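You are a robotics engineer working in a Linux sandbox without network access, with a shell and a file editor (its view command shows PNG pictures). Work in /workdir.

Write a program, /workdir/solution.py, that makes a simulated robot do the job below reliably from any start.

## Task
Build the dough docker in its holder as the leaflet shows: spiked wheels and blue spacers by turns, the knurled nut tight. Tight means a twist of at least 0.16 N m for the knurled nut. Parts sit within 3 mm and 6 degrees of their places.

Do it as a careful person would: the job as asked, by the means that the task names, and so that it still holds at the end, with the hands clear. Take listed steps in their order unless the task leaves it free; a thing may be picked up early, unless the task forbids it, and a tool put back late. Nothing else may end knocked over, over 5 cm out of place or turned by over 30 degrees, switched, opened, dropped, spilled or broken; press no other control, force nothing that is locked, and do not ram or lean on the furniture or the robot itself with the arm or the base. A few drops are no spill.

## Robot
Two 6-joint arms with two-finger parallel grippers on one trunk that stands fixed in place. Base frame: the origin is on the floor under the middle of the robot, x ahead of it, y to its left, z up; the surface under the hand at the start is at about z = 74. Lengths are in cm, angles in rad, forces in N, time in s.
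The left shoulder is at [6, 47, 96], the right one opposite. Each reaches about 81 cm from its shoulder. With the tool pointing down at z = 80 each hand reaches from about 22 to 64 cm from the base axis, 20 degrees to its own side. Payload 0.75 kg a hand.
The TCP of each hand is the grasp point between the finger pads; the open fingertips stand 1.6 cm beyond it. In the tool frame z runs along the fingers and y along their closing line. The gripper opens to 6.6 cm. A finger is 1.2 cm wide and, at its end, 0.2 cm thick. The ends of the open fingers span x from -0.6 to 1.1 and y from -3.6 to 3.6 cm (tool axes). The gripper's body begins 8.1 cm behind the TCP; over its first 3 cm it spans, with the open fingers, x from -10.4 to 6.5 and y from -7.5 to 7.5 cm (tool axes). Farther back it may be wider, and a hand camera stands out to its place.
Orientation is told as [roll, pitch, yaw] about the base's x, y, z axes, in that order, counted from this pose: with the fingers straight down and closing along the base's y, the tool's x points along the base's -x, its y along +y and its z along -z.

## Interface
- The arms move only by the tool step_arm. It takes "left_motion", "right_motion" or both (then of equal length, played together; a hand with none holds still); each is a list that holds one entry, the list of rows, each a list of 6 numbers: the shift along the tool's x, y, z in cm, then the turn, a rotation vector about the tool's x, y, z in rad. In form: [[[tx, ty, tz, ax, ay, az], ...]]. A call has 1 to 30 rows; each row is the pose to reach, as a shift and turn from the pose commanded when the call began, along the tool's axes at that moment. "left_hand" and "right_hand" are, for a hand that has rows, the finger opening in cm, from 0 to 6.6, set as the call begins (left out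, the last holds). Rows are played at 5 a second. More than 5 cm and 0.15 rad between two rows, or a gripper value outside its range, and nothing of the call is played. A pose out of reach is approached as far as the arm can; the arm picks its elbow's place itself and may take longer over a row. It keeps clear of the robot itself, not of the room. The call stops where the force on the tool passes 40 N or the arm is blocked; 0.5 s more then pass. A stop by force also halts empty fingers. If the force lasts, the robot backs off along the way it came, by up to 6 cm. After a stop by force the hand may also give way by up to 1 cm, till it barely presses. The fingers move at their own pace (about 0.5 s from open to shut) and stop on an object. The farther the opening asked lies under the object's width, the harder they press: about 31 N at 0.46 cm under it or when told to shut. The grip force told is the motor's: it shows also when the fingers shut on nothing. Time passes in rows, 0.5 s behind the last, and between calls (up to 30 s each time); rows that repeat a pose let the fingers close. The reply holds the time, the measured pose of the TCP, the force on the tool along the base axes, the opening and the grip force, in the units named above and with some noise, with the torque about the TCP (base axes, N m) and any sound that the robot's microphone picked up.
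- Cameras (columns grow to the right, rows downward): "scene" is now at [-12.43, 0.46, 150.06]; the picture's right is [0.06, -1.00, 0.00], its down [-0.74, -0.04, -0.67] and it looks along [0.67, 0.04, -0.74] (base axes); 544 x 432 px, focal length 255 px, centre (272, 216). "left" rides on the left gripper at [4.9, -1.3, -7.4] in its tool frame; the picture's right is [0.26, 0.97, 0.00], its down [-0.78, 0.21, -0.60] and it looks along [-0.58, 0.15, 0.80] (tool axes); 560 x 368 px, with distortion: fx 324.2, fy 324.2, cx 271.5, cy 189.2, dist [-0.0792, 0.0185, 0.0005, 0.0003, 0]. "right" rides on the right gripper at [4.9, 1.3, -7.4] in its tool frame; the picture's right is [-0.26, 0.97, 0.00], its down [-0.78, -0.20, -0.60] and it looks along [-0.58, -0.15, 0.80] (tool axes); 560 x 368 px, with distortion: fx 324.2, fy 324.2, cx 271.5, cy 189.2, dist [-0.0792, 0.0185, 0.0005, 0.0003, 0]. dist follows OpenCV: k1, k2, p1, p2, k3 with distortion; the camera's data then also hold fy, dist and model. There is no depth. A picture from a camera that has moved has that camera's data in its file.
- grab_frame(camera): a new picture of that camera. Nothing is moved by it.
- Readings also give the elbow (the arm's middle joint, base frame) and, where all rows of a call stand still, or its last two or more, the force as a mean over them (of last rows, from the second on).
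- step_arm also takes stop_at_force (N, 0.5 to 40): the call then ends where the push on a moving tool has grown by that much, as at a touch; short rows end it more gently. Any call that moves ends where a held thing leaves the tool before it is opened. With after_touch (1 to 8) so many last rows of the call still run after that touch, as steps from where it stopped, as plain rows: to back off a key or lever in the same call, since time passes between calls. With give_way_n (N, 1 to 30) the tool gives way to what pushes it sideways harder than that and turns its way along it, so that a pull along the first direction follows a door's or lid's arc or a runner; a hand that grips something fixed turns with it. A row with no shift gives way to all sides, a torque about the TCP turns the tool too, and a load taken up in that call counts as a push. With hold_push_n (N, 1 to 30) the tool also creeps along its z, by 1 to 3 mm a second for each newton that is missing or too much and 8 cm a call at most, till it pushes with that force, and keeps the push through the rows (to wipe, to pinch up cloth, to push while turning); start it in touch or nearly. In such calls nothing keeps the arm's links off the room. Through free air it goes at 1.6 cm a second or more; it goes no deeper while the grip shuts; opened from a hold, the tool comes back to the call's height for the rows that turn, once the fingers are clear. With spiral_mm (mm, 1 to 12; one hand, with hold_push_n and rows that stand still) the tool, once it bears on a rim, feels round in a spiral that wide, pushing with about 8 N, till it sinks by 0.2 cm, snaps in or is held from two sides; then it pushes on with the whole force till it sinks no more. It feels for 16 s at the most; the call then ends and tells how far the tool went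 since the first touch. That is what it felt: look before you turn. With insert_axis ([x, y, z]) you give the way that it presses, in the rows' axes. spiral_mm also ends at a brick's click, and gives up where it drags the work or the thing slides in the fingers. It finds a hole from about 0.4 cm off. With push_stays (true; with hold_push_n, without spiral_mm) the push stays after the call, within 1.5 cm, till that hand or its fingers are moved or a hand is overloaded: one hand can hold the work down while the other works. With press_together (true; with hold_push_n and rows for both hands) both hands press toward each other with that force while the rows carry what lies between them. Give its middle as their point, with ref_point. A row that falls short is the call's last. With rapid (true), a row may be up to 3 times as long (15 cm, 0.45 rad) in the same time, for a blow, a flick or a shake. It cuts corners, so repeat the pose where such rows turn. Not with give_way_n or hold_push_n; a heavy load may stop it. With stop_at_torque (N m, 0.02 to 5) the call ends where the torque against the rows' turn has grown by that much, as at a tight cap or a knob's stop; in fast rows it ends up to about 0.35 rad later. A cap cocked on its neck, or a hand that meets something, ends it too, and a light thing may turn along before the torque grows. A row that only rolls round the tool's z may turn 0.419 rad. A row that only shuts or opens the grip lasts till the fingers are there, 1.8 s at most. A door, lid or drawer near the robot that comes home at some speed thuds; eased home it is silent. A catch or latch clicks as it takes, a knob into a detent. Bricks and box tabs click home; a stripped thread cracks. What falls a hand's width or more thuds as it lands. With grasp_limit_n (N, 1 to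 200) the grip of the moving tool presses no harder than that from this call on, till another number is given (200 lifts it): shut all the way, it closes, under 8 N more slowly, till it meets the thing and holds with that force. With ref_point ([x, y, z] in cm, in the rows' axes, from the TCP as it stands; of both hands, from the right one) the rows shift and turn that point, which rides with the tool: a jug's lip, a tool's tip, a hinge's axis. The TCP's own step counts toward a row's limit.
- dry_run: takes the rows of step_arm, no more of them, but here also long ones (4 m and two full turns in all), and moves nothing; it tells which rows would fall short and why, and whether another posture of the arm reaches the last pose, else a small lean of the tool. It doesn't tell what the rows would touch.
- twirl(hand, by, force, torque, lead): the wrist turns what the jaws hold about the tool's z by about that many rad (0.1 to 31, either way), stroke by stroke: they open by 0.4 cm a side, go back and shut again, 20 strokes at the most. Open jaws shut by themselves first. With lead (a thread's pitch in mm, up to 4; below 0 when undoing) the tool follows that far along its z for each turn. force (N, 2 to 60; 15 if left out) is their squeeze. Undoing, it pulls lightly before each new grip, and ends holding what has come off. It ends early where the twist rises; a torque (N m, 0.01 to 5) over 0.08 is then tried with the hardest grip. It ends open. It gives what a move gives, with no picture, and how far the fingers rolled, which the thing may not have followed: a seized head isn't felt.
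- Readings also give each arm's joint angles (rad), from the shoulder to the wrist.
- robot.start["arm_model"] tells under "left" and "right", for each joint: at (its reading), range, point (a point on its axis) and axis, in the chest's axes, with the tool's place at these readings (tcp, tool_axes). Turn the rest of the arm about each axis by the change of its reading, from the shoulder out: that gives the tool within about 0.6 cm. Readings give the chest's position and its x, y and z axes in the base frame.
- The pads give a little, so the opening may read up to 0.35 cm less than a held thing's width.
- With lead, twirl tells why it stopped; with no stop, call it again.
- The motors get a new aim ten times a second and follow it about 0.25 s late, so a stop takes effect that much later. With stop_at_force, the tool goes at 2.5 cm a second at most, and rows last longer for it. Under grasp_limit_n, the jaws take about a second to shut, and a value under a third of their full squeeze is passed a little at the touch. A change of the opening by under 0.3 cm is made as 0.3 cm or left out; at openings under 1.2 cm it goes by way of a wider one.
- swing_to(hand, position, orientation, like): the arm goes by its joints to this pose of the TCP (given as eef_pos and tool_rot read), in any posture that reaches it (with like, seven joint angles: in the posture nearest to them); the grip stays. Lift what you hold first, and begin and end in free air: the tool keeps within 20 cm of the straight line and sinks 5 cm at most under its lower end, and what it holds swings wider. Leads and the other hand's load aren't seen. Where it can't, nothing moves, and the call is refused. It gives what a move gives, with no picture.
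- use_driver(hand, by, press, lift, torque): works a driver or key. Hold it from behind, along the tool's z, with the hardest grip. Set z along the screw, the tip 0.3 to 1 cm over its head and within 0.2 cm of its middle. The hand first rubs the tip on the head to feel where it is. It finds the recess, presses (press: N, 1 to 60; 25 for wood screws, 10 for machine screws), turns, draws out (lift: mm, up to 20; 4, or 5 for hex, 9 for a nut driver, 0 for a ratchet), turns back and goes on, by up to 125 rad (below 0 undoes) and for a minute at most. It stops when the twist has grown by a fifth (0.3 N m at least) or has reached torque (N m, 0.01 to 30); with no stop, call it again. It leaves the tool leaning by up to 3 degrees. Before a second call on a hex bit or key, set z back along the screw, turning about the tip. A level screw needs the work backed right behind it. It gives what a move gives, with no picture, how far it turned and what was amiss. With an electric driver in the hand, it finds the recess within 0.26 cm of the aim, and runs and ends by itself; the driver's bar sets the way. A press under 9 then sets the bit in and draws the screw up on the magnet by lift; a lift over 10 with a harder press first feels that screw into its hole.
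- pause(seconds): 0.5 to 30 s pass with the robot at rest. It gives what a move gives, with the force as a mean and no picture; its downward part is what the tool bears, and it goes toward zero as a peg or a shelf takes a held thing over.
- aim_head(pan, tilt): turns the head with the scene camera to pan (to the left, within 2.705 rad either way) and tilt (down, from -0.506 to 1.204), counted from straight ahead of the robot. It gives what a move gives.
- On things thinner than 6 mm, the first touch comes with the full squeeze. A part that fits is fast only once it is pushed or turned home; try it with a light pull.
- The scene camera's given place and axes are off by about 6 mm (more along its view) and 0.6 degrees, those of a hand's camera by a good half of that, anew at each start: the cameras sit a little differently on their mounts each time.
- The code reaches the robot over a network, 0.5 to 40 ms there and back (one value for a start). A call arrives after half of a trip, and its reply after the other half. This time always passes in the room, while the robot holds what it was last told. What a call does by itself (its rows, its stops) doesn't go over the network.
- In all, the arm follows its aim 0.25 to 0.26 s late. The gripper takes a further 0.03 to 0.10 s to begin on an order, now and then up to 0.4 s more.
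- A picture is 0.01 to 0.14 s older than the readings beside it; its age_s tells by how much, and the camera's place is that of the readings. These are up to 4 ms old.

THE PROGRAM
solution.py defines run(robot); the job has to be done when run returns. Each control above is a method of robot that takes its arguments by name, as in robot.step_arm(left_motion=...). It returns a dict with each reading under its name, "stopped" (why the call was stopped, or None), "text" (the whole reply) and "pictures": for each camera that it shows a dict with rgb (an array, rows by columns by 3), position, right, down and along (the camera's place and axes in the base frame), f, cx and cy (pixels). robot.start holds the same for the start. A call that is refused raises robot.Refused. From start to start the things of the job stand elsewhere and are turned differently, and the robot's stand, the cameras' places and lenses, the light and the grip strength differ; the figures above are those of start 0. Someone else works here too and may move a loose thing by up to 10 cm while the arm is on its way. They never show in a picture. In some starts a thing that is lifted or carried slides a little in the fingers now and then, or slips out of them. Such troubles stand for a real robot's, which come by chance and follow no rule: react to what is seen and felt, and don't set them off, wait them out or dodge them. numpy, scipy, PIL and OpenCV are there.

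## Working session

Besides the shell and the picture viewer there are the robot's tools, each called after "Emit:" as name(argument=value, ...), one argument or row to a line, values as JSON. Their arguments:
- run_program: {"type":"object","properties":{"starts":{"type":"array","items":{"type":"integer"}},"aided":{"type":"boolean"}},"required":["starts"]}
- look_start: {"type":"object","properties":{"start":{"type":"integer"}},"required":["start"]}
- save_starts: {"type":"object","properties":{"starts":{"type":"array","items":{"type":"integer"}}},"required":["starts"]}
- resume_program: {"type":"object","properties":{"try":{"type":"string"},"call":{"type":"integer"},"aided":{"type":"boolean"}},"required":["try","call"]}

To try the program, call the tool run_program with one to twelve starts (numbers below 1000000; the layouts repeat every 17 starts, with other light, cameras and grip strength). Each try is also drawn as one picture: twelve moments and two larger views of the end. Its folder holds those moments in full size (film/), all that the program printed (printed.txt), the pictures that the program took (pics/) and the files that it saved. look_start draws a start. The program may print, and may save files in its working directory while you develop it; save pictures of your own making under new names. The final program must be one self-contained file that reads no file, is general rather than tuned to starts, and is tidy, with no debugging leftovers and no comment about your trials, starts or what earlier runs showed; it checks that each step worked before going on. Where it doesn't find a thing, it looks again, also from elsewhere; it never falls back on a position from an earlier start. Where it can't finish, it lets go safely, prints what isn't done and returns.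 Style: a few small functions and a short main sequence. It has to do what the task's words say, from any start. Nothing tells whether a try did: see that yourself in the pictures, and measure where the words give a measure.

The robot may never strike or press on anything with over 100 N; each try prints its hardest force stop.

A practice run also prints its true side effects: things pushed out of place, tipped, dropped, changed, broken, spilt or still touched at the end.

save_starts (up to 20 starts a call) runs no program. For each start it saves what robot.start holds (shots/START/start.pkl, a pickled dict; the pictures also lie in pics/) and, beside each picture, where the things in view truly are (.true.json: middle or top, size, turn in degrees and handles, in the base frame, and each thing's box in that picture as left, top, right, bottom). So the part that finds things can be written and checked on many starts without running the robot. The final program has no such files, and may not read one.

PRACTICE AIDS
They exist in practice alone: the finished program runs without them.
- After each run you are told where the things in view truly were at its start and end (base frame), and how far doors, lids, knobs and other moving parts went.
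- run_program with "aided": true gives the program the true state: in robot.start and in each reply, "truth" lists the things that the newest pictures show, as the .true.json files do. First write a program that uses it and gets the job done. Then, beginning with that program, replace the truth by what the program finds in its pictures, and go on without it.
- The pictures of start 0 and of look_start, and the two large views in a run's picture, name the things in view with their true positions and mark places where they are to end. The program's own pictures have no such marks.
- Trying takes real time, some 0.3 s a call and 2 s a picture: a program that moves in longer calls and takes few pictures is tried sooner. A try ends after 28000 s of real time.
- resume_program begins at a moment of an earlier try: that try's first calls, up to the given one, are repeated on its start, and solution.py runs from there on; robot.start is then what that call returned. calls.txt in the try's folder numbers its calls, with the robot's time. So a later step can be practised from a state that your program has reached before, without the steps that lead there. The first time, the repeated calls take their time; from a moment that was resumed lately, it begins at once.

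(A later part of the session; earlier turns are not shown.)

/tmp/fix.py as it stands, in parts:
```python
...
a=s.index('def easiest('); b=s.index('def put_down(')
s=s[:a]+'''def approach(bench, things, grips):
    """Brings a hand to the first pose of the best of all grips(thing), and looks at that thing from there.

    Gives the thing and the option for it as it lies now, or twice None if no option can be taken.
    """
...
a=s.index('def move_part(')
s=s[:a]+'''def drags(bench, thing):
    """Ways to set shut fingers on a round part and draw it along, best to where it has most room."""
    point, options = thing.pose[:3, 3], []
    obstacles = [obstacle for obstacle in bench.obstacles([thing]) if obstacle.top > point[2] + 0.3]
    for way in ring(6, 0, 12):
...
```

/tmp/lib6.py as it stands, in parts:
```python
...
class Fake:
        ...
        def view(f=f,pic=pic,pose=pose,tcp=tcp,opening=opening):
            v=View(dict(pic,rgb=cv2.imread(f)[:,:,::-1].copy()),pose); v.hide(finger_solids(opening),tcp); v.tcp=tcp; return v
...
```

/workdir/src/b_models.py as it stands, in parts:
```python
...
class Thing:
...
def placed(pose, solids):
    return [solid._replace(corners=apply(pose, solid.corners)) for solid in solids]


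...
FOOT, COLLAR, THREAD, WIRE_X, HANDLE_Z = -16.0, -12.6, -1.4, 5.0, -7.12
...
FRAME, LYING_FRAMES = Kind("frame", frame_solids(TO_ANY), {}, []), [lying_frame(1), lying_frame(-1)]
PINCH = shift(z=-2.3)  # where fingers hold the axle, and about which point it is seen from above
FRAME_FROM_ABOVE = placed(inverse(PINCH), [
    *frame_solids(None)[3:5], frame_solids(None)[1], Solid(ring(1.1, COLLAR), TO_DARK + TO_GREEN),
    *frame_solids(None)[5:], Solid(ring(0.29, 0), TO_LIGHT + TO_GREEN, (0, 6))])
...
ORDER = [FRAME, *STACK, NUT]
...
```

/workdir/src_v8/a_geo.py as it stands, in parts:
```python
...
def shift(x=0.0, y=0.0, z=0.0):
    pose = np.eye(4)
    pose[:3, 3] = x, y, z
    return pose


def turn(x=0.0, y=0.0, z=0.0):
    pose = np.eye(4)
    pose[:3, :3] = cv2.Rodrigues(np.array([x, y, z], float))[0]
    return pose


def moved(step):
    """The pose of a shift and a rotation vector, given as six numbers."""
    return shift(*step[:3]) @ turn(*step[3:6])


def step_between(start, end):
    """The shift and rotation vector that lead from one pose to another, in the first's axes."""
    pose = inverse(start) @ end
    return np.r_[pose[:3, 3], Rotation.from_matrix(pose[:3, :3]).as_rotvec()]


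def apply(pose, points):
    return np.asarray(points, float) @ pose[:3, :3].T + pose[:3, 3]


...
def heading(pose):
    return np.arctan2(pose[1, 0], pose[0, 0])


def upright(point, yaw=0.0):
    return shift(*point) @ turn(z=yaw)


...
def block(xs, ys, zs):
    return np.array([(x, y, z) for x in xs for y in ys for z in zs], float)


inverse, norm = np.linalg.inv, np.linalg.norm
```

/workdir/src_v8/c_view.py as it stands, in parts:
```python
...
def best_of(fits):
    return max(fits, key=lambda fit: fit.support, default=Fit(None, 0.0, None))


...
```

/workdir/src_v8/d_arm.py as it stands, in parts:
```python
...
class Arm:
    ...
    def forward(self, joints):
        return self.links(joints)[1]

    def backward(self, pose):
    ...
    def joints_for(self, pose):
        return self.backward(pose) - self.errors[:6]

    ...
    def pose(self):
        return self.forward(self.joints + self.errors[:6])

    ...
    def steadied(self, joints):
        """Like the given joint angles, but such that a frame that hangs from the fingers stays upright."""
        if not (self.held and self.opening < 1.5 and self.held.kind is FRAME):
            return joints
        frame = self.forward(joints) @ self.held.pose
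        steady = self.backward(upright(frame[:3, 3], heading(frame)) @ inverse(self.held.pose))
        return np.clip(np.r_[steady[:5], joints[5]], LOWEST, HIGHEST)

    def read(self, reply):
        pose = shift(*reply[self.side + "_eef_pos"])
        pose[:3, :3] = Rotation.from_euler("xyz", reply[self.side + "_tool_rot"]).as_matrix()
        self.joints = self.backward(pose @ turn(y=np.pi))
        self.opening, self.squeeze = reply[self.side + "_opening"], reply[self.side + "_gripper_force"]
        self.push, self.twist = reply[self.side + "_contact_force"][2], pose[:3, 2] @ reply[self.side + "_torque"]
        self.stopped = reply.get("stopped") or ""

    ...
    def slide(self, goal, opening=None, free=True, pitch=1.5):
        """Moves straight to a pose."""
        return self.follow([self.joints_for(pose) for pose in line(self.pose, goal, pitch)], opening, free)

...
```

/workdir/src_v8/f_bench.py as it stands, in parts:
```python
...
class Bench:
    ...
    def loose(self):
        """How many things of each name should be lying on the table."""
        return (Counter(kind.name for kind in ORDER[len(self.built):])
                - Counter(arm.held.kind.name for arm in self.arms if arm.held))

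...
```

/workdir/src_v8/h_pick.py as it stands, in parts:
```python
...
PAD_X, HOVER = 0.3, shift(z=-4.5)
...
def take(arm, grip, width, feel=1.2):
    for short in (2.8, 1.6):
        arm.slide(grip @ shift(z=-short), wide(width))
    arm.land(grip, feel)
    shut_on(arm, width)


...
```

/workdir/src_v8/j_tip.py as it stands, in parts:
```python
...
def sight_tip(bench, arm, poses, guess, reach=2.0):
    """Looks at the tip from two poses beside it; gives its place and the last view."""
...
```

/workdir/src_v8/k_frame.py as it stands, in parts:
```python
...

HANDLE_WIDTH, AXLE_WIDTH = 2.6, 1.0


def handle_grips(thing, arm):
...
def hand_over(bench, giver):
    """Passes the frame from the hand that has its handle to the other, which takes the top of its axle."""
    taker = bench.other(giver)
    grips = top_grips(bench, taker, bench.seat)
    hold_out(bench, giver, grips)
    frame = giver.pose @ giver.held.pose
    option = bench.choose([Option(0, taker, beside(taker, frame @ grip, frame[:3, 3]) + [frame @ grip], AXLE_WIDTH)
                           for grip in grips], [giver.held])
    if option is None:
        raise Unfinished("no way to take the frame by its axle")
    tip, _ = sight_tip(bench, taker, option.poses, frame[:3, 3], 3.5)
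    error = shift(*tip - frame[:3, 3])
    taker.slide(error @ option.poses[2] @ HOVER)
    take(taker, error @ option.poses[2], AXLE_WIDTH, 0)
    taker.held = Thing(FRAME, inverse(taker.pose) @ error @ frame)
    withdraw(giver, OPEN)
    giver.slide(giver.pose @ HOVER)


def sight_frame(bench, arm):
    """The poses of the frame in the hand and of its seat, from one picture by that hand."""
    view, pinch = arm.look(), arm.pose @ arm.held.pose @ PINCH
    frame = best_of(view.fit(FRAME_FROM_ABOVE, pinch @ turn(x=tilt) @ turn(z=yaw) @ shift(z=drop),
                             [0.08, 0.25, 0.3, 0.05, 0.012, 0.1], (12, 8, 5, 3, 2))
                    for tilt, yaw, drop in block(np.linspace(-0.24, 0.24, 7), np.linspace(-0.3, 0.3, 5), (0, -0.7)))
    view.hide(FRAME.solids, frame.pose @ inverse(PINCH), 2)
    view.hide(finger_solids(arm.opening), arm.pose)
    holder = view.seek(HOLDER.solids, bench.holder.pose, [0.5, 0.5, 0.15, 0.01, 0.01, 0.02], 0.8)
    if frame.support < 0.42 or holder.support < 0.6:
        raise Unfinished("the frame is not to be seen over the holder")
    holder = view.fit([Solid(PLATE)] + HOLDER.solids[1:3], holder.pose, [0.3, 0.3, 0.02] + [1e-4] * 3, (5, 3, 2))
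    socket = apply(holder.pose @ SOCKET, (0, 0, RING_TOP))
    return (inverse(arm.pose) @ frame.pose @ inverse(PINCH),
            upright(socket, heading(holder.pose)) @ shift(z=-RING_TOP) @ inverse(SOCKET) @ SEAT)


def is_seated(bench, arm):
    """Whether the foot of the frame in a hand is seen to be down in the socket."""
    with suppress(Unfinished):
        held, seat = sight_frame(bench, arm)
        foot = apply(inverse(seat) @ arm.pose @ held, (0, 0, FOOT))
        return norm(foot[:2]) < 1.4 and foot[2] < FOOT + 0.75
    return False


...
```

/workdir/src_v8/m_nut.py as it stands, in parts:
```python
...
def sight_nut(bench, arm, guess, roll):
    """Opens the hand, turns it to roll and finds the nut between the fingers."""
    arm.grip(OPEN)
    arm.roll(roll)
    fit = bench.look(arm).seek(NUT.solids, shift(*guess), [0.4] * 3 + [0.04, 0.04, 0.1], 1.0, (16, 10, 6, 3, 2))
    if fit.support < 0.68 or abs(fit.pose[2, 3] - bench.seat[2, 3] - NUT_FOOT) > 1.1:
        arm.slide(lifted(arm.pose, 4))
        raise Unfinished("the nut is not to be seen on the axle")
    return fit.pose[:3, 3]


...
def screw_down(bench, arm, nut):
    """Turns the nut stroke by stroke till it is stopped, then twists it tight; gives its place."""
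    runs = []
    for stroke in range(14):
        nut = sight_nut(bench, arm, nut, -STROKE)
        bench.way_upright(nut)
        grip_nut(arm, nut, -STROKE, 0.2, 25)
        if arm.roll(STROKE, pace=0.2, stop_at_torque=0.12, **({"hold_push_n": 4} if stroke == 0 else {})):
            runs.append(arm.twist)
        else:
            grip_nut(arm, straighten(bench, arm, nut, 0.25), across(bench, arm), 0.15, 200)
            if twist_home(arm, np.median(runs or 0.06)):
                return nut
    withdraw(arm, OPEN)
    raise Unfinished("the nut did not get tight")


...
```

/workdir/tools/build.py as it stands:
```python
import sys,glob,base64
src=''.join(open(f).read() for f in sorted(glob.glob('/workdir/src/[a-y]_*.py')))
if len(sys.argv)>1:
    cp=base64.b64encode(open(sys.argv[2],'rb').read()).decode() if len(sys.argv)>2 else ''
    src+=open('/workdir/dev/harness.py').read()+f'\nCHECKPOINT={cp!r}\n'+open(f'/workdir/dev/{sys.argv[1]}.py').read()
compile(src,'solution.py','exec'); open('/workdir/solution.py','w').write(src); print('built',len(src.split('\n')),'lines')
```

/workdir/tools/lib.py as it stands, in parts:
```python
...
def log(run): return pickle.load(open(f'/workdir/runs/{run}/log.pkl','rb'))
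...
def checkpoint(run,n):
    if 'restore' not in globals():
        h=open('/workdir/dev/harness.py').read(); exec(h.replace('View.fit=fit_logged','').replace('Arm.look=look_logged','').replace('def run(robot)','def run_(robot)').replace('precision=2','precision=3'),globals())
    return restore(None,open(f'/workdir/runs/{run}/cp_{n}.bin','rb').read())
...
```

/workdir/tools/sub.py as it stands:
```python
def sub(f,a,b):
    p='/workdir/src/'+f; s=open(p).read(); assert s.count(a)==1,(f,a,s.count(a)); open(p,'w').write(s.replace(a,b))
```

```bash
cd /workdir; cat > tools/t69.py <<'E'
# the commanded path of the frame after the hand-over
import sys,re
exec(open('/workdir/tools/lib.py').read())
run=sys.argv[1]; n0=int(sys.argv[2]); n1=int(sys.argv[3])
b=checkpoint(run,n0); taker=next(a for a in b.arms if a.held); s=taker.side
aim=taker.aim
for e in log(run):
    if e[0]=='call' and n0<e[1]<=n1:
        print(e[1],e[2],list(e[3]),e[4].get('stopped'),e[4].get(s+'_opening'),e[4].get(s+'_gripper_force'))
        if s+'_motion' in e[3]:
            for r in e[3][s+'_motion'][0]:
                p=aim@moved(r); j=taker.backward(p); f=taker.forward(j+taker.errors[:6])@taker.held.pose
                print('    tip',f[:3,3],'yaw %.0f'%np.degrees(heading(f)),'tilt',f[2,:2]*57.3,'end',apply(f,(19,0,HANDLE_Z)),j)
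            aim=p
E
python3 tools/t69.py 051_start124 86 91
```

```text
87 step_arm ['right_motion'] None 0.99 14.9
88 step_arm ['right_motion'] None 0.99 14.7
89 step_arm ['left_motion'] None 0.99 15.2
    tip [ 33.678   8.998 102.383] yaw 116 tilt [1.033 2.568] end [25.038 26.063 95.614] [-0.884  0.451  1.148 -0.162  1.574 -1.276]
    tip [ 33.845   9.174 102.457] yaw 112 tilt [2.076 5.124] end [26.058 26.784 96.059] [-0.869  0.486  1.096 -0.191  1.64  -1.207]
    tip [ 34.184   9.54  102.398] yaw 104 tilt [1.384 5.172] end [28.899 27.974 95.768] [-0.864  0.507  1.064 -0.176  1.677 -1.068]
    tip [ 34.494   9.878 102.349] yaw 96 tilt [0.621 5.28 ] end [31.785 28.772 95.465] [-0.861  0.526  1.033 -0.161  1.711 -0.93 ]
    tip [ 34.815  10.221 102.295] yaw 88 tilt [-0.137  5.288] end [34.713 29.215 95.16 ] [-0.86   0.545  1.005 -0.143  1.742 -0.791]
    tip [ 35.144  10.566 102.237] yaw 80 tilt [-0.877  5.2  ] end [37.627 29.303 94.856] [-0.859  0.561  0.978 -0.123  1.77  -0.653]
    tip [ 35.337  10.794 102.175] yaw 72 tilt [-1.588  5.019] end [40.403 28.906 94.559] [-0.863  0.575  0.956 -0.1    1.793 -0.514]
    tip [ 35.685  11.138 102.111] yaw 65 tilt [-2.261  4.749] end [43.137 28.305 94.272] [-0.863  0.587  0.938 -0.075  1.812 -0.376]
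    tip [ 35.899  11.358 102.046] yaw 57 tilt [-2.889  4.396] end [45.637 27.235 93.998] [-0.868  0.595  0.924 -0.049  1.825 -0.237]
    tip [ 36.263  11.692 101.981] yaw 49 tilt [-3.464  3.963] end [48.021 26.03  93.743] [-0.869  0.601  0.916 -0.022  1.833 -0.099]
    tip [ 36.633  12.022 101.916] yaw 41 tilt [-3.978  3.458] end [50.183 24.566 93.507] [-0.871  0.603  0.913  0.006  1.834  0.04 ]
    tip [ 36.874  12.491 102.465] yaw 34 tilt [-4.317  2.19 ] end [52.031 22.945 93.939] [-0.872  0.584  0.925  0.033  1.827  0.178]
    tip [ 37.256  12.808 102.404] yaw 26 tilt [-4.595  1.581] end [53.671 21.053 93.786] [-0.873  0.579  0.933  0.06   1.817  0.317]
    tip [ 37.778  13.244 102.347] yaw 19 tilt [-4.79   0.936] end [55.125 19.192 93.664] [-0.87   0.572  0.946  0.085  1.802  0.455]
    tip [ 38.166  13.546 102.293] yaw 11 tilt [-4.895  0.268] end [56.157 17.013 93.576] [-0.87   0.561  0.964  0.109  1.781  0.594]
    tip [ 38.556  13.84  102.244] yaw 3 tilt [-4.903 -0.412] end [56.854 14.747 93.525] [-0.869  0.548  0.986  0.131  1.756  0.732]
    tip [ 39.077  14.257 102.201] yaw -5 tilt [-4.81  -1.089] end [57.342 12.646 93.513] [-0.864  0.533  1.011  0.151  1.726  0.871]
    tip [ 39.465  14.533 102.164] yaw -12 tilt [-4.614 -1.748] end [57.349 10.351 93.541] [-0.862  0.516  1.04   0.168  1.693  1.009]
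    tip [ 39.851  14.799 102.135] yaw -20 tilt [-4.314 -2.374] end [57.008  8.116 93.611] [-0.859  0.497  1.07   0.182  1.657  1.148]
    tip [ 40.232  15.054 102.113] yaw -28 tilt [-3.916 -2.952] end [56.333  5.996 93.721] [-0.855  0.477  1.102  0.192  1.618  1.287]
    tip [ 40.609  15.298 102.1  ] yaw -36 tilt [-3.426 -3.469] end [55.346  4.039 93.869] [-0.849  0.457  1.134  0.199  1.578  1.425]
    tip [ 40.978  15.531 102.095] yaw -44 tilt [-2.854 -3.915] end [54.082  2.29  94.054] [-0.841  0.437  1.166  0.202  1.538  1.564]
    tip [ 41.3    15.716 102.091] yaw -51 tilt [-2.195 -4.45 ] end [52.528  0.734 94.269] [-0.832  0.417  1.196  0.197  1.498  1.702]
    tip [ 41.651  15.926 102.105] yaw -59 tilt [-1.475 -4.725] end [50.837 -0.499 94.522] [-0.822  0.398  1.225  0.192  1.459  1.841]
    tip [ 41.99   16.127 102.128] yaw -66 tilt [-0.713 -4.908] end [49.003 -1.445 94.798] [-0.809  0.38   1.251  0.182  1.422  1.979]
    tip [ 42.317  16.318 102.16 ] yaw -74 tilt [ 0.076 -4.997] end [47.071 -2.098 95.093] [-0.796  0.365  1.274  0.168  1.389  2.118]
    tip [ 42.63   16.501 102.201] yaw -81 tilt [ 0.881 -4.994] end [45.082 -2.458 95.401] [-0.781  0.351  1.294  0.15   1.359  2.256]
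    tip [ 42.929  16.677 102.249] yaw -88 tilt [ 1.69  -4.901] end [43.074 -2.533 95.718] [-0.765  0.339  1.31   0.129  1.333  2.395]
    tip [ 42.901  16.547 102.2  ] yaw -93 tilt [ 1.02  -2.232] end [41.672 -2.539 95.424] [-0.778  0.319  1.348  0.161  1.283  2.464]
    tip [ 43.056  16.665 102.167] yaw -98 tilt [0.121 0.255] end [40.595 -2.19  95.087] [-0.783  0.298  1.385  0.189  1.234  2.533]
90 step_arm ['left_motion'] None 0.99 14.5
    tip [ 43.056  16.665 102.167] yaw -98 tilt [0.121 0.255] end [40.595 -2.19  95.087] [-0.783  0.298  1.385  0.189  1.234  2.533]
91 grab_frame ['camera'] None None None
```

```bash
cd /workdir; python3 - <<'E'
exec(open('/workdir/tools/sub.py').read())
sub('d_arm.py','''        frame = self.forward(joints) @ self.held.pose
        steady = self.backward(upright(''','''        frame = self.forward(joints + self.errors[:6]) @ self.held.pose
        steady = self.joints_for(upright(''')
sub('k_frame.py','''    tip, _ = sight_tip(bench, taker, option.poses, frame[:3, 3], 3.5)
    error = shift(*tip - frame[:3, 3])
    taker.slide(error @ option.poses[2] @ HOVER)
    take(taker, error @ option.poses[2], AXLE_WIDTH, 0)
    taker.held = Thing(FRAME, inverse(taker.pose) @ error @ frame)
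''','''    grip = inverse(frame) @ option.poses[2]
    frame[:3, 3], view = sight_tip(bench, taker, option.poses, frame[:3, 3], 3.5)
    fit = best_of(view.fit(placed(PINCH, FRAME_FROM_ABOVE), frame @ turn(x=tilt), [0.1, 0.1, 0.15, 0.06, 0.025, 0.025],
                           (12, 8, 5, 3, 2)) for tilt in TILTS)
    if fit.support > 0.55:
        frame[:3, :3] = fit.pose[:3, :3]
    taker.slide(frame @ grip @ HOVER)
    take(taker, frame @ grip, AXLE_WIDTH, 0)
    taker.held = Thing(FRAME, inverse(taker.pose) @ frame)
''')
sub('k_frame.py','''HANDLE_WIDTH, AXLE_WIDTH = 2.6, 1.0
''','''HANDLE_WIDTH, AXLE_WIDTH = 2.6, 1.0
TILTS = np.linspace(-0.24, 0.24, 7)  # by which the frame may have turned about its handle
''')
sub('k_frame.py','''block(np.linspace(-0.24, 0.24, 7), np''','''block(TILTS, np''')
sub('k_frame.py','''    """Whether the foot of the frame in a hand is seen to be down in the socket."""''','''    """Whether the frame in a hand is seen to be upright, with its foot down in the socket."""''')
sub('k_frame.py','''        foot = apply(inverse(seat) @ arm.pose @ held, (0, 0, FOOT))
        return norm(foot[:2]) < 1.4 and foot[2] < FOOT + 0.75
''','''        off = step_between(seat @ shift(z=FOOT), arm.pose @ held @ shift(z=FOOT))
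        return norm(off[:2]) < 1.2 and off[2] < 0.75 and norm(off[3:5]) < 0.11
''')
E
python3 tools/see2.py 051_start52 611,618,675,731,763 '' 1 2; sh tools/p.sh 051_start52 | grep "^\[61[5-9]"; grep -n "grab_frame" runs/051_start52/calls.txt | awk -F: '$1>605 && $1<680' | head -5
```

```text
[615 1006s]   stroke True 0.02 2.85 [35.87  2.28 92.35] [2.8, -2.8, -0.7] 2.55
[619 1013s] SETBACK the nut is not to be seen on the axle @ attempt>fit_nut>screw_down>sight_nut
606:606 978.1 s grab_frame
611:611 992.4 s grab_frame
618:618 1011.4 s grab_frame
621:621 1017.4 s grab_frame
623:623 1022.0 s grab_frame
```

View /workdir/v/a.png

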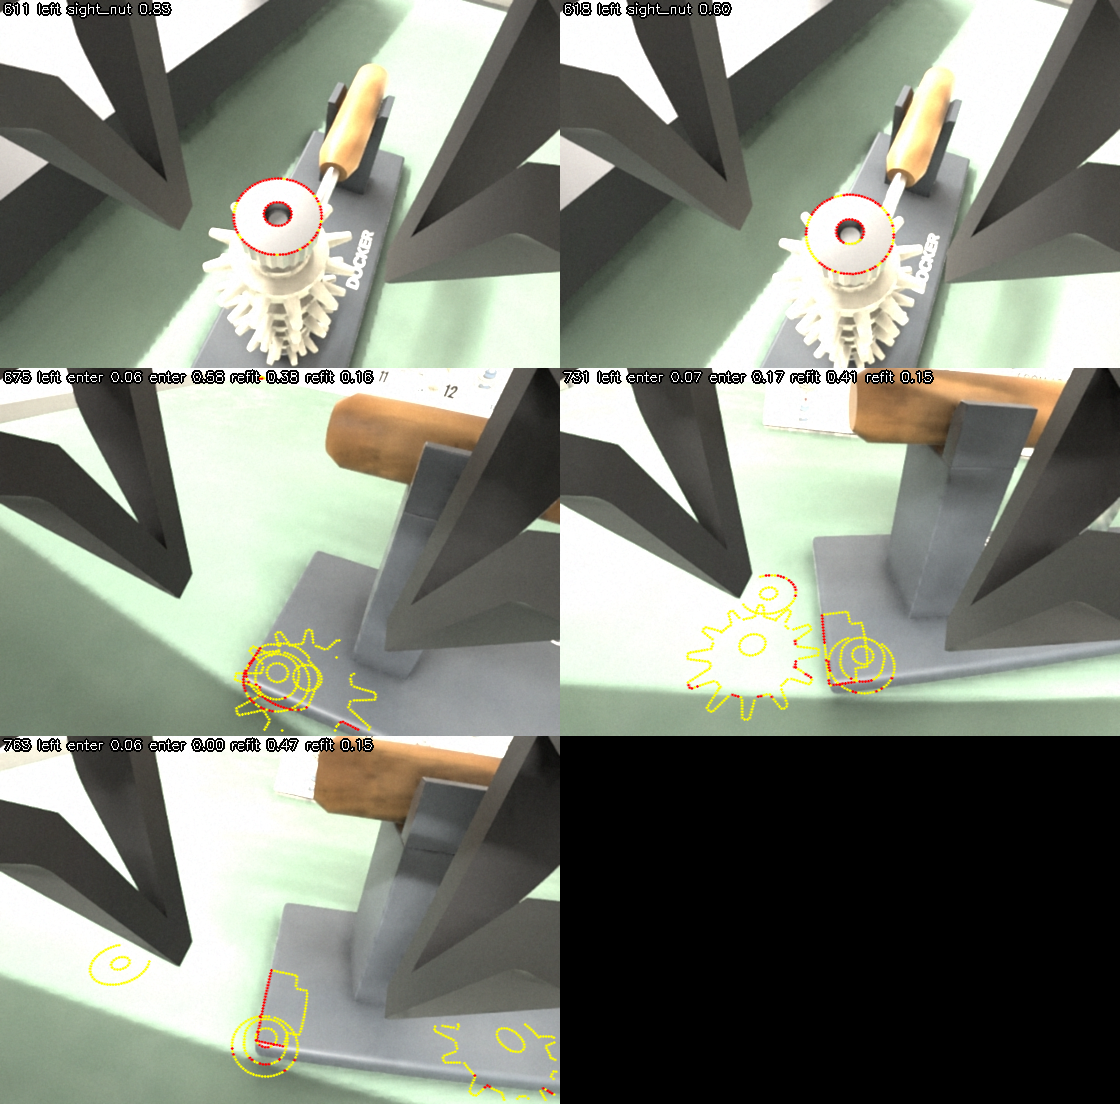

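```bash
cd /workdir; python3 - <<'E'
exec(open('/workdir/tools/sub.py').read())
sub('m_nut.py','''    if fit.support < 0.68 or abs(''','''    if fit.support < (0.68 if bench.loose() else 0.5) or abs(''')
sub('m_nut.py','''            runs.append(arm.twist)
        else:''','''            runs.append(arm.twist)
            if stroke:
                bench.built = ORDER
        else:''')
E
sh tools/p.sh 051_start120 230 | sed -n '/mark put on spacer 4/,$p' | cut -c1-200 | head -120
```

```text
[518 827s] == mark put on spacer 4
[520 830s]   measure left lean -0.28 wheel 0 {14: 0.92, 2: 0} [22.11 23.78 74.  ] moved 0.4 true ([22.5, 23.7, 74.7], 83.0, 0)
[526 836s]   land [-0.07  0.2  -0.11] [-0.9, 4.4, 6.7] [(1.75, 1.4), (0.38, 0.3), (0.01, 2.1), (-0.01, 16.0)]
[527 838s]   shut_on 5.6 5.33 29.7
[528 839s]   !! step_arm stopped in row 5 (left hand): the held thing left the tool; the commanded pose is now the measured one []
[529 840s] SETBACK something slipped out of the left hand @ attempt>thread_part>fetch>pick>slide>follow>play
[531 846s]   locate_holder [35.47  9.1 ] 104.1 true ([35.8, 9.0, 79.4], 104.0, 0)
[533 851s]   learn_from_holder True {13: 0.95}
[533 851s]   calibrate left [35.46  8.93] 103.8 true ([35.8, 9.0, 79.4], 104.0, 0)
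[547 871s]   search True {'nut': 1, 'wheel': 1}
[549 873s]   measure left lean 0.44 wheel 0 {14: 1.0, 2: 0} [20.24 24.31 73.95] moved 0.1 true ([20.6, 24.2, 74.7], 31.0, 0)
[555 879s]   land [-0.14  0.08 -0.05] [-0.8, 0.4, -0.4] [(1.53, 1.1), (0.39, 1.2), (0.01, 1.9), (-0.03, 9.7)]
[556 881s]   shut_on 5.6 5.33 28.7
[558 885s]   !! step_arm stopped in row 6 (left hand): the held thing left the tool; the commanded pose is now the measured one []
[559 886s] SETBACK something slipped out of the left hand @ attempt>thread_part>guide_down>slip_on>aim_at_tip>sight_tip>travel>follow>play
[561 889s]   locate_holder [35.45  9.08] 104.1 true ([35.8, 9.0, 79.4], 104.0, 0)
[563 894s]   learn_from_holder True {13: 0.97}
[563 894s]   calibrate left [35.43  9.06] 104.0 true ([35.8, 9.0, 79.4], 104.0, 0)
[569 900s]   search True {'nut': 1, 'wheel': 1}
[571 906s]   measure left lean 0.45 wheel 0 {14: 0.99} [21.25 26.64 73.95] moved 0.0 true ([21.6, 26.5, 74.7], 91.0, 180)
[577 912s]   land [-0.05 -0.02 -0.06] [0.2, -0.6, 4.0] [(1.56, 0.5), (0.36, 1.8), (0.02, 1.3), (-0.01, 10.5)]
[578 914s]   shut_on 5.6 5.34 28.6
[580 918s]   !! step_arm stopped in row 10 (left hand): the held thing left the tool; the commanded pose is now the measured one []
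[581 919s] SETBACK something slipped out of the left hand @ attempt>thread_part>guide_down>slip_on>aim_at_tip>sight_tip>travel>follow>play
[583 923s]   locate_holder [35.48  9.09] 104.0 true ([35.8, 9.0, 79.4], 104.0, 0)
[585 928s]   learn_from_holder True {13: 0.92}
[585 928s]   calibrate left [35.41  9.07] 104.0 true ([35.8, 9.0, 79.4], 104.0, 0)
[707 1142s]   search False {'nut': 1}
[713 1148s]   tops_stack False ([37.6, 1.8, 87.6], 63.0, 0) ([35.4, 10.4, 83.2], 104.0, 0)
[713 1148s] SETBACK no part is to be had that is needed now @ attempt>thread_part>fetch>move_part>drag_out
[715 1153s]   locate_holder [35.42  9.08] 104.0 true ([35.8, 9.0, 79.4], 104.0, 0)
[717 1156s]   learn_from_holder True {13: 1.0}
[717 1156s]   calibrate left [35.46  9.06] 104.0 true ([35.8, 9.0, 79.4], 104.0, 0)
[843 1349s]   search False {'nut': 1}
[850 1360s]   tops_stack False ([37.6, 1.8, 87.6], 63.0, 0) ([35.4, 10.4, 83.2], 104.0, 0)
[850 1360s] SETBACK no part is to be had that is needed now @ attempt>thread_part>fetch>move_part>drag_out
[852 1365s]   locate_holder [35.48  9.05] 104.0 true ([35.8, 9.0, 79.4], 104.0, 0)
[854 1368s]   learn_from_holder True {13: 0.94}
[854 1368s]   calibrate left [35.51  9.02] 103.8 true ([35.8, 9.0, 79.4], 104.0, 0)
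[894 1424s]   search True {'nut': 1, 'wheel': 1}
[897 1433s] SETBACK the wheel is not where it was @ attempt>thread_part>fetch>move_part>pick>approach>measure
[899 1442s]   locate_holder [35.52  9.05] 103.9 true ([35.8, 9.0, 79.4], 104.0, 0)
[901 1445s]   learn_from_holder True {13: 1.0}
[901 1445s]   calibrate left [35.53  9.04] 103.8 true ([35.8, 9.0, 79.4], 104.0, 0)
[1004 1604s]   search False {'nut': 1}
[1010 1610s]   tops_stack False ([37.6, 1.8, 87.6], 63.0, 0) ([35.4, 10.4, 83.2], 104.0, 0)
[1010 1610s] SETBACK no part is to be had that is needed now @ attempt>thread_part>fetch>move_part>drag_out
[1010 1610s] end; real 2162 cpu 124
```

```bash
cd /workdir; (for n in 0 1 2 3 4 5 6 7 8; do python3 tools/mock.py $n 2>&1 | tail -1; done > /tmp/m1.txt &  for n in 9 10 11 12 13 14 15 16; do python3 tools/mock.py $n 2>&1 | tail -1; done > /tmp/m2.txt; wait); cat /tmp/m1.txt /tmp/m2.txt
```

```text
AttributeError: 'Oracle' object has no attribute 'fit'
AttributeError: 'Oracle' object has no attribute 'fit'
AttributeError: 'Oracle' object has no attribute 'fit'
AttributeError: 'Oracle' object has no attribute 'fit'
AttributeError: 'Oracle' object has no attribute 'fit'
AttributeError: 'Oracle' object has no attribute 'fit'
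AttributeError: 'Oracle' object has no attribute 'fit'
AttributeError: 'Oracle' object has no attribute 'fit'
AttributeError: 'Oracle' object has no attribute 'fit'
AttributeError: 'Oracle' object has no attribute 'fit'
AttributeError: 'Oracle' object has no attribute 'fit'
AttributeError: 'Oracle' object has no attribute 'fit'
AttributeError: 'Oracle' object has no attribute 'fit'
AttributeError: 'Oracle' object has no attribute 'fit'
AttributeError: 'Oracle' object has no attribute 'fit'
AttributeError: 'Oracle' object has no attribute 'fit'
AttributeError: 'Oracle' object has no attribute 'fit'
```

```bash
cd /workdir; cat tools/mock.py
```

```text
import sys,traceback
exec(open('/workdir/tools/lib.py').read())
np.set_printoptions(precision=1,suppress=True)
LEAF={0:(76.3,11),1:(57.3,8),2:(54.7,4),3:(66.5,-7),4:(73.7,8),5:(54.2,-7),6:(72.2,-10),7:(61.7,0),8:(50,-1),9:(68.2,3),10:(58,-12),11:(66,5),12:(64.7,0),13:(51.5,11),14:(58.2,-5),15:(66.5,-12),16:(68,-10)}
EXTRA={2:[(SPACER,(28.5,18)),(SPACER,(26.4,10.2)),(SPACER,(24.6,-.4)),(SPACER,(23.5,4.6)),(NUT,(18.8,-4.6))],8:[(SPACER,p) for p in ((34.1,-14),(30.1,-8.5),(31.6,-1.2),(25.3,-10.6))]+[(NUT,(21.6,-30.7))],5:[(SPACER,(21.2,7.3))],6:[(SPACER,(47.8,-1.7))],13:[(NUT,(19.9,-21.2)),(SPACER,(20.5,8.6))],1:[(SPACER,(18.9,-2.4))]}
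class World:
    class Refused(Exception): pass
    def __init__(s,n,seed=0):
        s.start=start(n); s.rng=rng=np.random.default_rng(seed*100+n); s.things=[]; s.t=0; s.calls=0; s.pics=0; s.on=[]; s.turned=0; s.notes=[]
        s.leaf=Obstacle(shift(LEAF[n][0]+10,LEAF[n][1]),(10,21),0,100)
        for t in things(n):
            c=np.r_[t['centre'][:2],TABLE]; y=np.radians(t['yaw']); k=t['name'].split()[-1]
            if k=='holder': s.holder=Thing(HOLDER,upright(c,y))
            elif k=='frame': s.things.append(Thing(LYING_FRAMES[int(rng.integers(2)) if seed else 0],upright(c,y)))
            elif k!='leaflet': s.things.append(Thing(dict(wheel=WHEEL,spacer=SPACER,nut=NUT)[k],upright(c,y)))
        for k,p in EXTRA.get(n,[]):
            t=Thing(k,upright((*p,TABLE)))
            if not overlaps(t,s.things,0.7): s.things.append(t)
        def okay(t): 
            rest=[o for o in s.things+[s.holder] if o is not t]; P=apply(t.pose,np.vstack([q.corners for q in t.kind.solids]))
            return not overlaps(t,rest,1.5) and not any(overlaps(o,[t],1.5) for o in rest) and P[:,0].min()>18.5 and gap(s.leaf,P).min()>1 and abs(P[:,1]).max()<52
        for kind,cnt in ((SPACER,4),(NUT,1)):
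            while sum(t.kind is kind for t in s.things)<cnt:
                t=Thing(kind,upright((s.holder.pose[0,3]-rng.uniform(10,22),s.holder.pose[1,3]+rng.uniform(-18,12),TABLE)))
                if okay(t): s.things.append(t)
        if seed:
            for t in [s.holder]+list(rng.choice(s.things,2)):
                old=t.pose
                for _ in range(200):
                    t.pose=shift(*rng.uniform(-7,7,2))@old@turn(z=rng.normal(0,.15))
                    if okay(t): break
                else: t.pose=old
        s.state={k:v for k,v in s.start.items() if k!='pictures'}; s.cmd={}; s.at={}; s.held={'left':None,'right':None}
        s.arm={a:Arm(s,a,np.zeros(12)) for a in ('left','right')}
        for a in s.arm: s.cmd[a]=s.arm[a].aim; s.at[a]=s.cmd[a]; s.state[a+'_torque']=[0,0,0]; s.state[a+'_gripper_force']=0
    def reply(s,**k):
        for a,p in s.at.items():
            s.state[a+'_eef_pos']=p[:3,3]; s.state[a+'_tool_rot']=Rotation.from_matrix((p@turn(y=np.pi))[:3,:3]).as_euler('xyz')
        s.calls+=1; return dict(s.state,**dict(dict(stopped=None,text=''),**k))
    def aim_head(s,**k): return s.reply()
    def hand(s,a,o):
        p=s.at[a]; pad=apply(p,(.3,0,.8)); h=s.held[a]
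        s.state[a+'_gripper_force']=0
        if not any(abs(o-w+.75)<.01 for w in (1,2,2.6,2.7,3.6,5.6)):
            s.state[a+'_opening']=o; s.held[a]=None
            if h and h[0] is not s.holder and not s.held['left' if a=='right' else 'right']:
                t=h[0]; seat=s.holder.pose@SEAT
                if norm(t.pose[:2,3]-seat[:2,3])<.5:
                    if t not in s.on: s.on.append(t)
                    if t in s.things: s.things.remove(t)
                elif t.kind.radius: assert t.pose[2,3]<TABLE+.5,'dropped'; s.notes.append('moved '+t.kind.name)
                else:
                    s.notes.append('frame put down'); t.kind=max(LYING_FRAMES,key=lambda K:(t.pose@inverse(K.lying))[2,2]); t.pose=t.pose@inverse(t.kind.lying)
        elif not h:
            s.state[a+'_opening']=o
            for t in s.things+[s.holder]+[x for x in s.on if x.kind is NUT]:
                if t.kind is HOLDER: c=[(apply(t.pose@SOCKET,(0,0,1.8)),3.6)]
                elif t.kind.radius: c=[(apply(t.pose,(0,0,.7)),2*t.kind.radius)]
                else:
                    F=t.pose if t.kind is FRAME else t.pose@t.kind.lying; c=[(apply(F,(9.9,0,HANDLE_Z)),2.6),(apply(F,(0,0,-2.5)),1.)]
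                for q,w in c:
                    if norm(q-pad)<1.1:
                        if t.kind.name=="frame" and t.kind is not FRAME: t.pose=t.pose@t.kind.lying; t.kind=FRAME
                        s.held[a]=(t,inverse(p)@t.pose); s.state[a+'_opening']=w-.12; s.state[a+'_gripper_force']=30
    def step_arm(s,**k):
        a='left' if 'left_motion' in k else 'right'; rows=k[a+'_motion'][0]; base=s.cmd[a]; arm=s.arm[a]; assert 1<=len(rows)<=30
        if a+'_hand' in k: assert 0<=k[a+'_hand']<=6.6; s.hand(a,k[a+'_hand'])
        s.t+=len(rows)/5+.5; out={}
        if 'spiral_mm' in k:
            t=s.held[a][0]; rows=[step_between(base,lifted(base,(s.holder.pose@SEAT)[2,3]-.55-t.pose[2,3]))]; out=dict(stopped='measured one'); base=s.cmd[a]=s.at[a]
        for r in rows:
            p=base@moved(r); d=step_between(s.cmd[a],p); roll=norm(d[:5])<1e-6
            if norm(d[:3])>5 or norm(d[3:])>(.419 if roll else .15): raise s.Refused(f'row too long {d}')
            if not arm.reaches(p,-.02): s.notes.append('REACH '+caller()); s.cmd[a]=s.at[a]; return s.reply(text='out of reach')
            h=s.held[a]; s.cmd[a]=p; q=arm.backward(p); fr=arm.friction(q)*('spiral_mm' not in k); arm.joints=np.clip(arm.joints,q-fr,q+fr); p=s.at[a]=arm.forward(arm.joints); arm.opening=s.state[a+'_opening']
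            if h and h[0] is s.holder:
                way=(p@h[1]@SOCKET-s.holder.pose@SOCKET)[:3,3]*(1,1,0); way=way*max(0,1-2/(norm(way)+1e-9)); s.holder.pose=trail(s.holder.pose,way,20)[-1].pose
                s.pulled=getattr(s,'pulled',0)+norm(way)
                for t in s.things:
                    if overlaps(t,[s.holder],-.1): s.notes.append('PUSHED '+t.kind.name)
            elif h and h[0] in s.on:
                s.turned+=d[5]; s.state[a+'_torque']=[0,0,.3 if s.turned>38 else .05]
                if s.turned>38 and 'stop_at_torque' in k: s.cmd[a]=p; return s.reply(stopped='torque; measured one')
            elif h: h[0].pose=p@h[1]
            B=arm.balls(arm.joints); held=[x[0] for x in s.held.values() if x]; pad=apply(p,(0,0,1))
            O=[('leaf',s.leaf),('slab',ROBOT_BASE),('table',Obstacle(np.eye(4),(200,200),0,TABLE-.3))]+[('holder',o) for o in footprint(s.holder)[2*int(norm(pad-apply(s.holder.pose@SOCKET,(0,0,2)))<5):]]+[(t.kind.name,o) for t in s.things if t not in held and norm(t.pose[:3,3]-pad)>(3 if t.kind.radius else 10) for o in footprint(t)]
            if s.on: O+=[('axle',Obstacle(s.holder.pose@SOCKET,(0,0),.4,91.2))]*int(norm(pad-(s.holder.pose@SEAT)[:3,3])>6)
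            for name,o in O:
                b_=gap(o,B[:,:3])+(.25*(B[:,2]-TABLE) if name=='leaf' else 0); u=B[:,2]-o.top; g=(np.hypot(np.maximum(b_,0),np.maximum(u,0))+np.minimum(np.maximum(b_,u),0)-B[:,3]).min()
                if g<-.2: s.notes.append(f'HIT {name} {caller()}')
            oa=s.arm['left' if a=='right' else 'right']; C=oa.balls(oa.joints)
            if (norm(B[:,None,:3]-C[:,:3],axis=2)-C[:,3]-B[:,None,3]).min()<0: s.notes.append('HIT arm '+caller())
        return s.reply(**out)
def caller(): return '>'.join(f.name for f in traceback.extract_stack() if f.name not in ('<module>','caller','step_arm','play','follow','attempt','run','one','<listcomp>'))
class Oracle:
    def __init__(s,w,pose): s.w,s.pose=w,pose; w.pics+=1
    def hide(s,*a): pass
    def sees(s,p):
        q=apply(inverse(s.pose),p); return q[2]>0 and abs(q[0]/q[2])<.85 and abs(q[1]/q[2])<.57
    def seek(s,solids,guess,*a):
        c=[t for t in s.w.things+s.w.on+[s.w.holder] if t.kind.solids is solids]
        if not c: return Fit(guess,0.,None)
        t=min(c,key=lambda t:norm(t.pose[:3,3]-guess[:3,3]))
        p=t.pose
        if t.kind is FRAME and t in s.w.on: p=s.w.holder.pose@SEAT
        if t.kind is NUT and t in s.w.on: p=shift(*t.pose[:3,3])
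        return Fit(p,float(norm(p[:3,3]-guess[:3,3])<2 and s.sees(apply(p,(0,0,-12) if t.kind is FRAME else (-7.5,0,2) if t.kind is HOLDER else (0,0,0)))),None)
Arm.look=lambda s:Oracle(s.robot,s.camera(s.joints,s.errors))
Bench.learn_mount=lambda s,a:True
def head_view(b):
    for a in b.arms: b.park(a)
    return Oracle(b.robot,camera_pose(b.robot.start['pictures']['scene']))
def find_leaflet(b,v): b.room=np.clip(gap(b.robot.leaf,GRID),-50,50); b.bare[:]=(GRID[...,0]>20)&(abs(GRID[...,1])<56)
Bench.find_holder=lambda s,v,sp:Fit(s.robot.holder.pose,1.,None)
def lfh(s,a,v): s.holder=Thing(HOLDER,s.robot.holder.pose); return True
Bench.learn_from_holder=lfh
Bench.learn_from_head=lambda s,v,p:lfh(s,0,0)
def note(s,v): s.things=[Thing(t.kind,t.pose) for t in s.robot.things if t.kind is not FRAME and not any(h and h[0] is t for h in s.robot.held.values())]
def note2(s,v): note(s,v); s.seen|=norm(GRID-v.pose[:2,3],axis=2)<25
Bench.note=note2
def find_tip(views,guess,reach):
    w=views[0].w; tip=(w.holder.pose@SEAT if w.on else [t for t in w.things if t.kind is FRAME][0].pose)[:3,3]; return tip,float(all(v.sees(tip) for v in views))
Arm.land=lambda s,g,feel=0:s.sink(g)
def tops_stack(b,k,h):
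    v=b.look_at(apply(b.seat,(0,0,h)),15-h,.3); return v.sees(apply(b.seat,(0,0,h)))
def sight_frame(b,a):
    v=a.look(); w=b.robot; seat=w.holder.pose@SEAT
    if not v.sees(apply(seat,(0,0,-14.6))): raise Unfinished('socket not in view')
    return inverse(a.pose)@w.held[a.side][0].pose,seat
_U=Unfinished.__init__
def one(n,seed):
    w=World(n,seed); h0=w.holder.pose; t=time.time(); run(w)
    print(f'== {n}/{seed} on {len(w.on)} t {w.t:.0f} calls {w.calls} pics {w.pics} cpu {time.time()-t:.0f} pulled {getattr(w,"pulled",0):.0f} socket {(h0@SOCKET)[:2,3]}->{(w.holder.pose@SOCKET)[:2,3]} yaw {np.degrees(heading(h0)):.0f}->{np.degrees(heading(w.holder.pose)):.0f}',dict(Counter(w.notes)),flush=True)
if __name__=='__main__':
    for a in sys.argv[1:]:
        n,_,seed=a.partition('/'); one(int(n),int(seed or 0))
```

```bash
cd /workdir; sed -i 's/^    def hide(s,\*a): pass/    def hide(s,*a): pass\n    def fit(s,solids,guess,*a): return Fit(guess,0.,None)/' tools/mock.py; python3 tools/mock.py 2 5 | tail; python3 tools/build.py all; (nohup python3 tools/mock.py 0 1 3 4 6 7 8 9 10 11 12 13 14 15 16 > /tmp/m1.txt 2>&1 &)
```

```text
The dough docker is built and its nut is tight.
== 2/0 on 11 t 454 calls 266 pics 65 cpu 6 pulled 0 socket [38.   8.5]->[38.   8.5] yaw -90->-90 {}
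The dough docker is built and its nut is tight.
== 5/0 on 11 t 540 calls 292 pics 69 cpu 19 pulled 8 socket [46.7  1. ]->[44.7  9. ] yaw -94->-88 {'moved wheel': 1}
built 1925 lines
```

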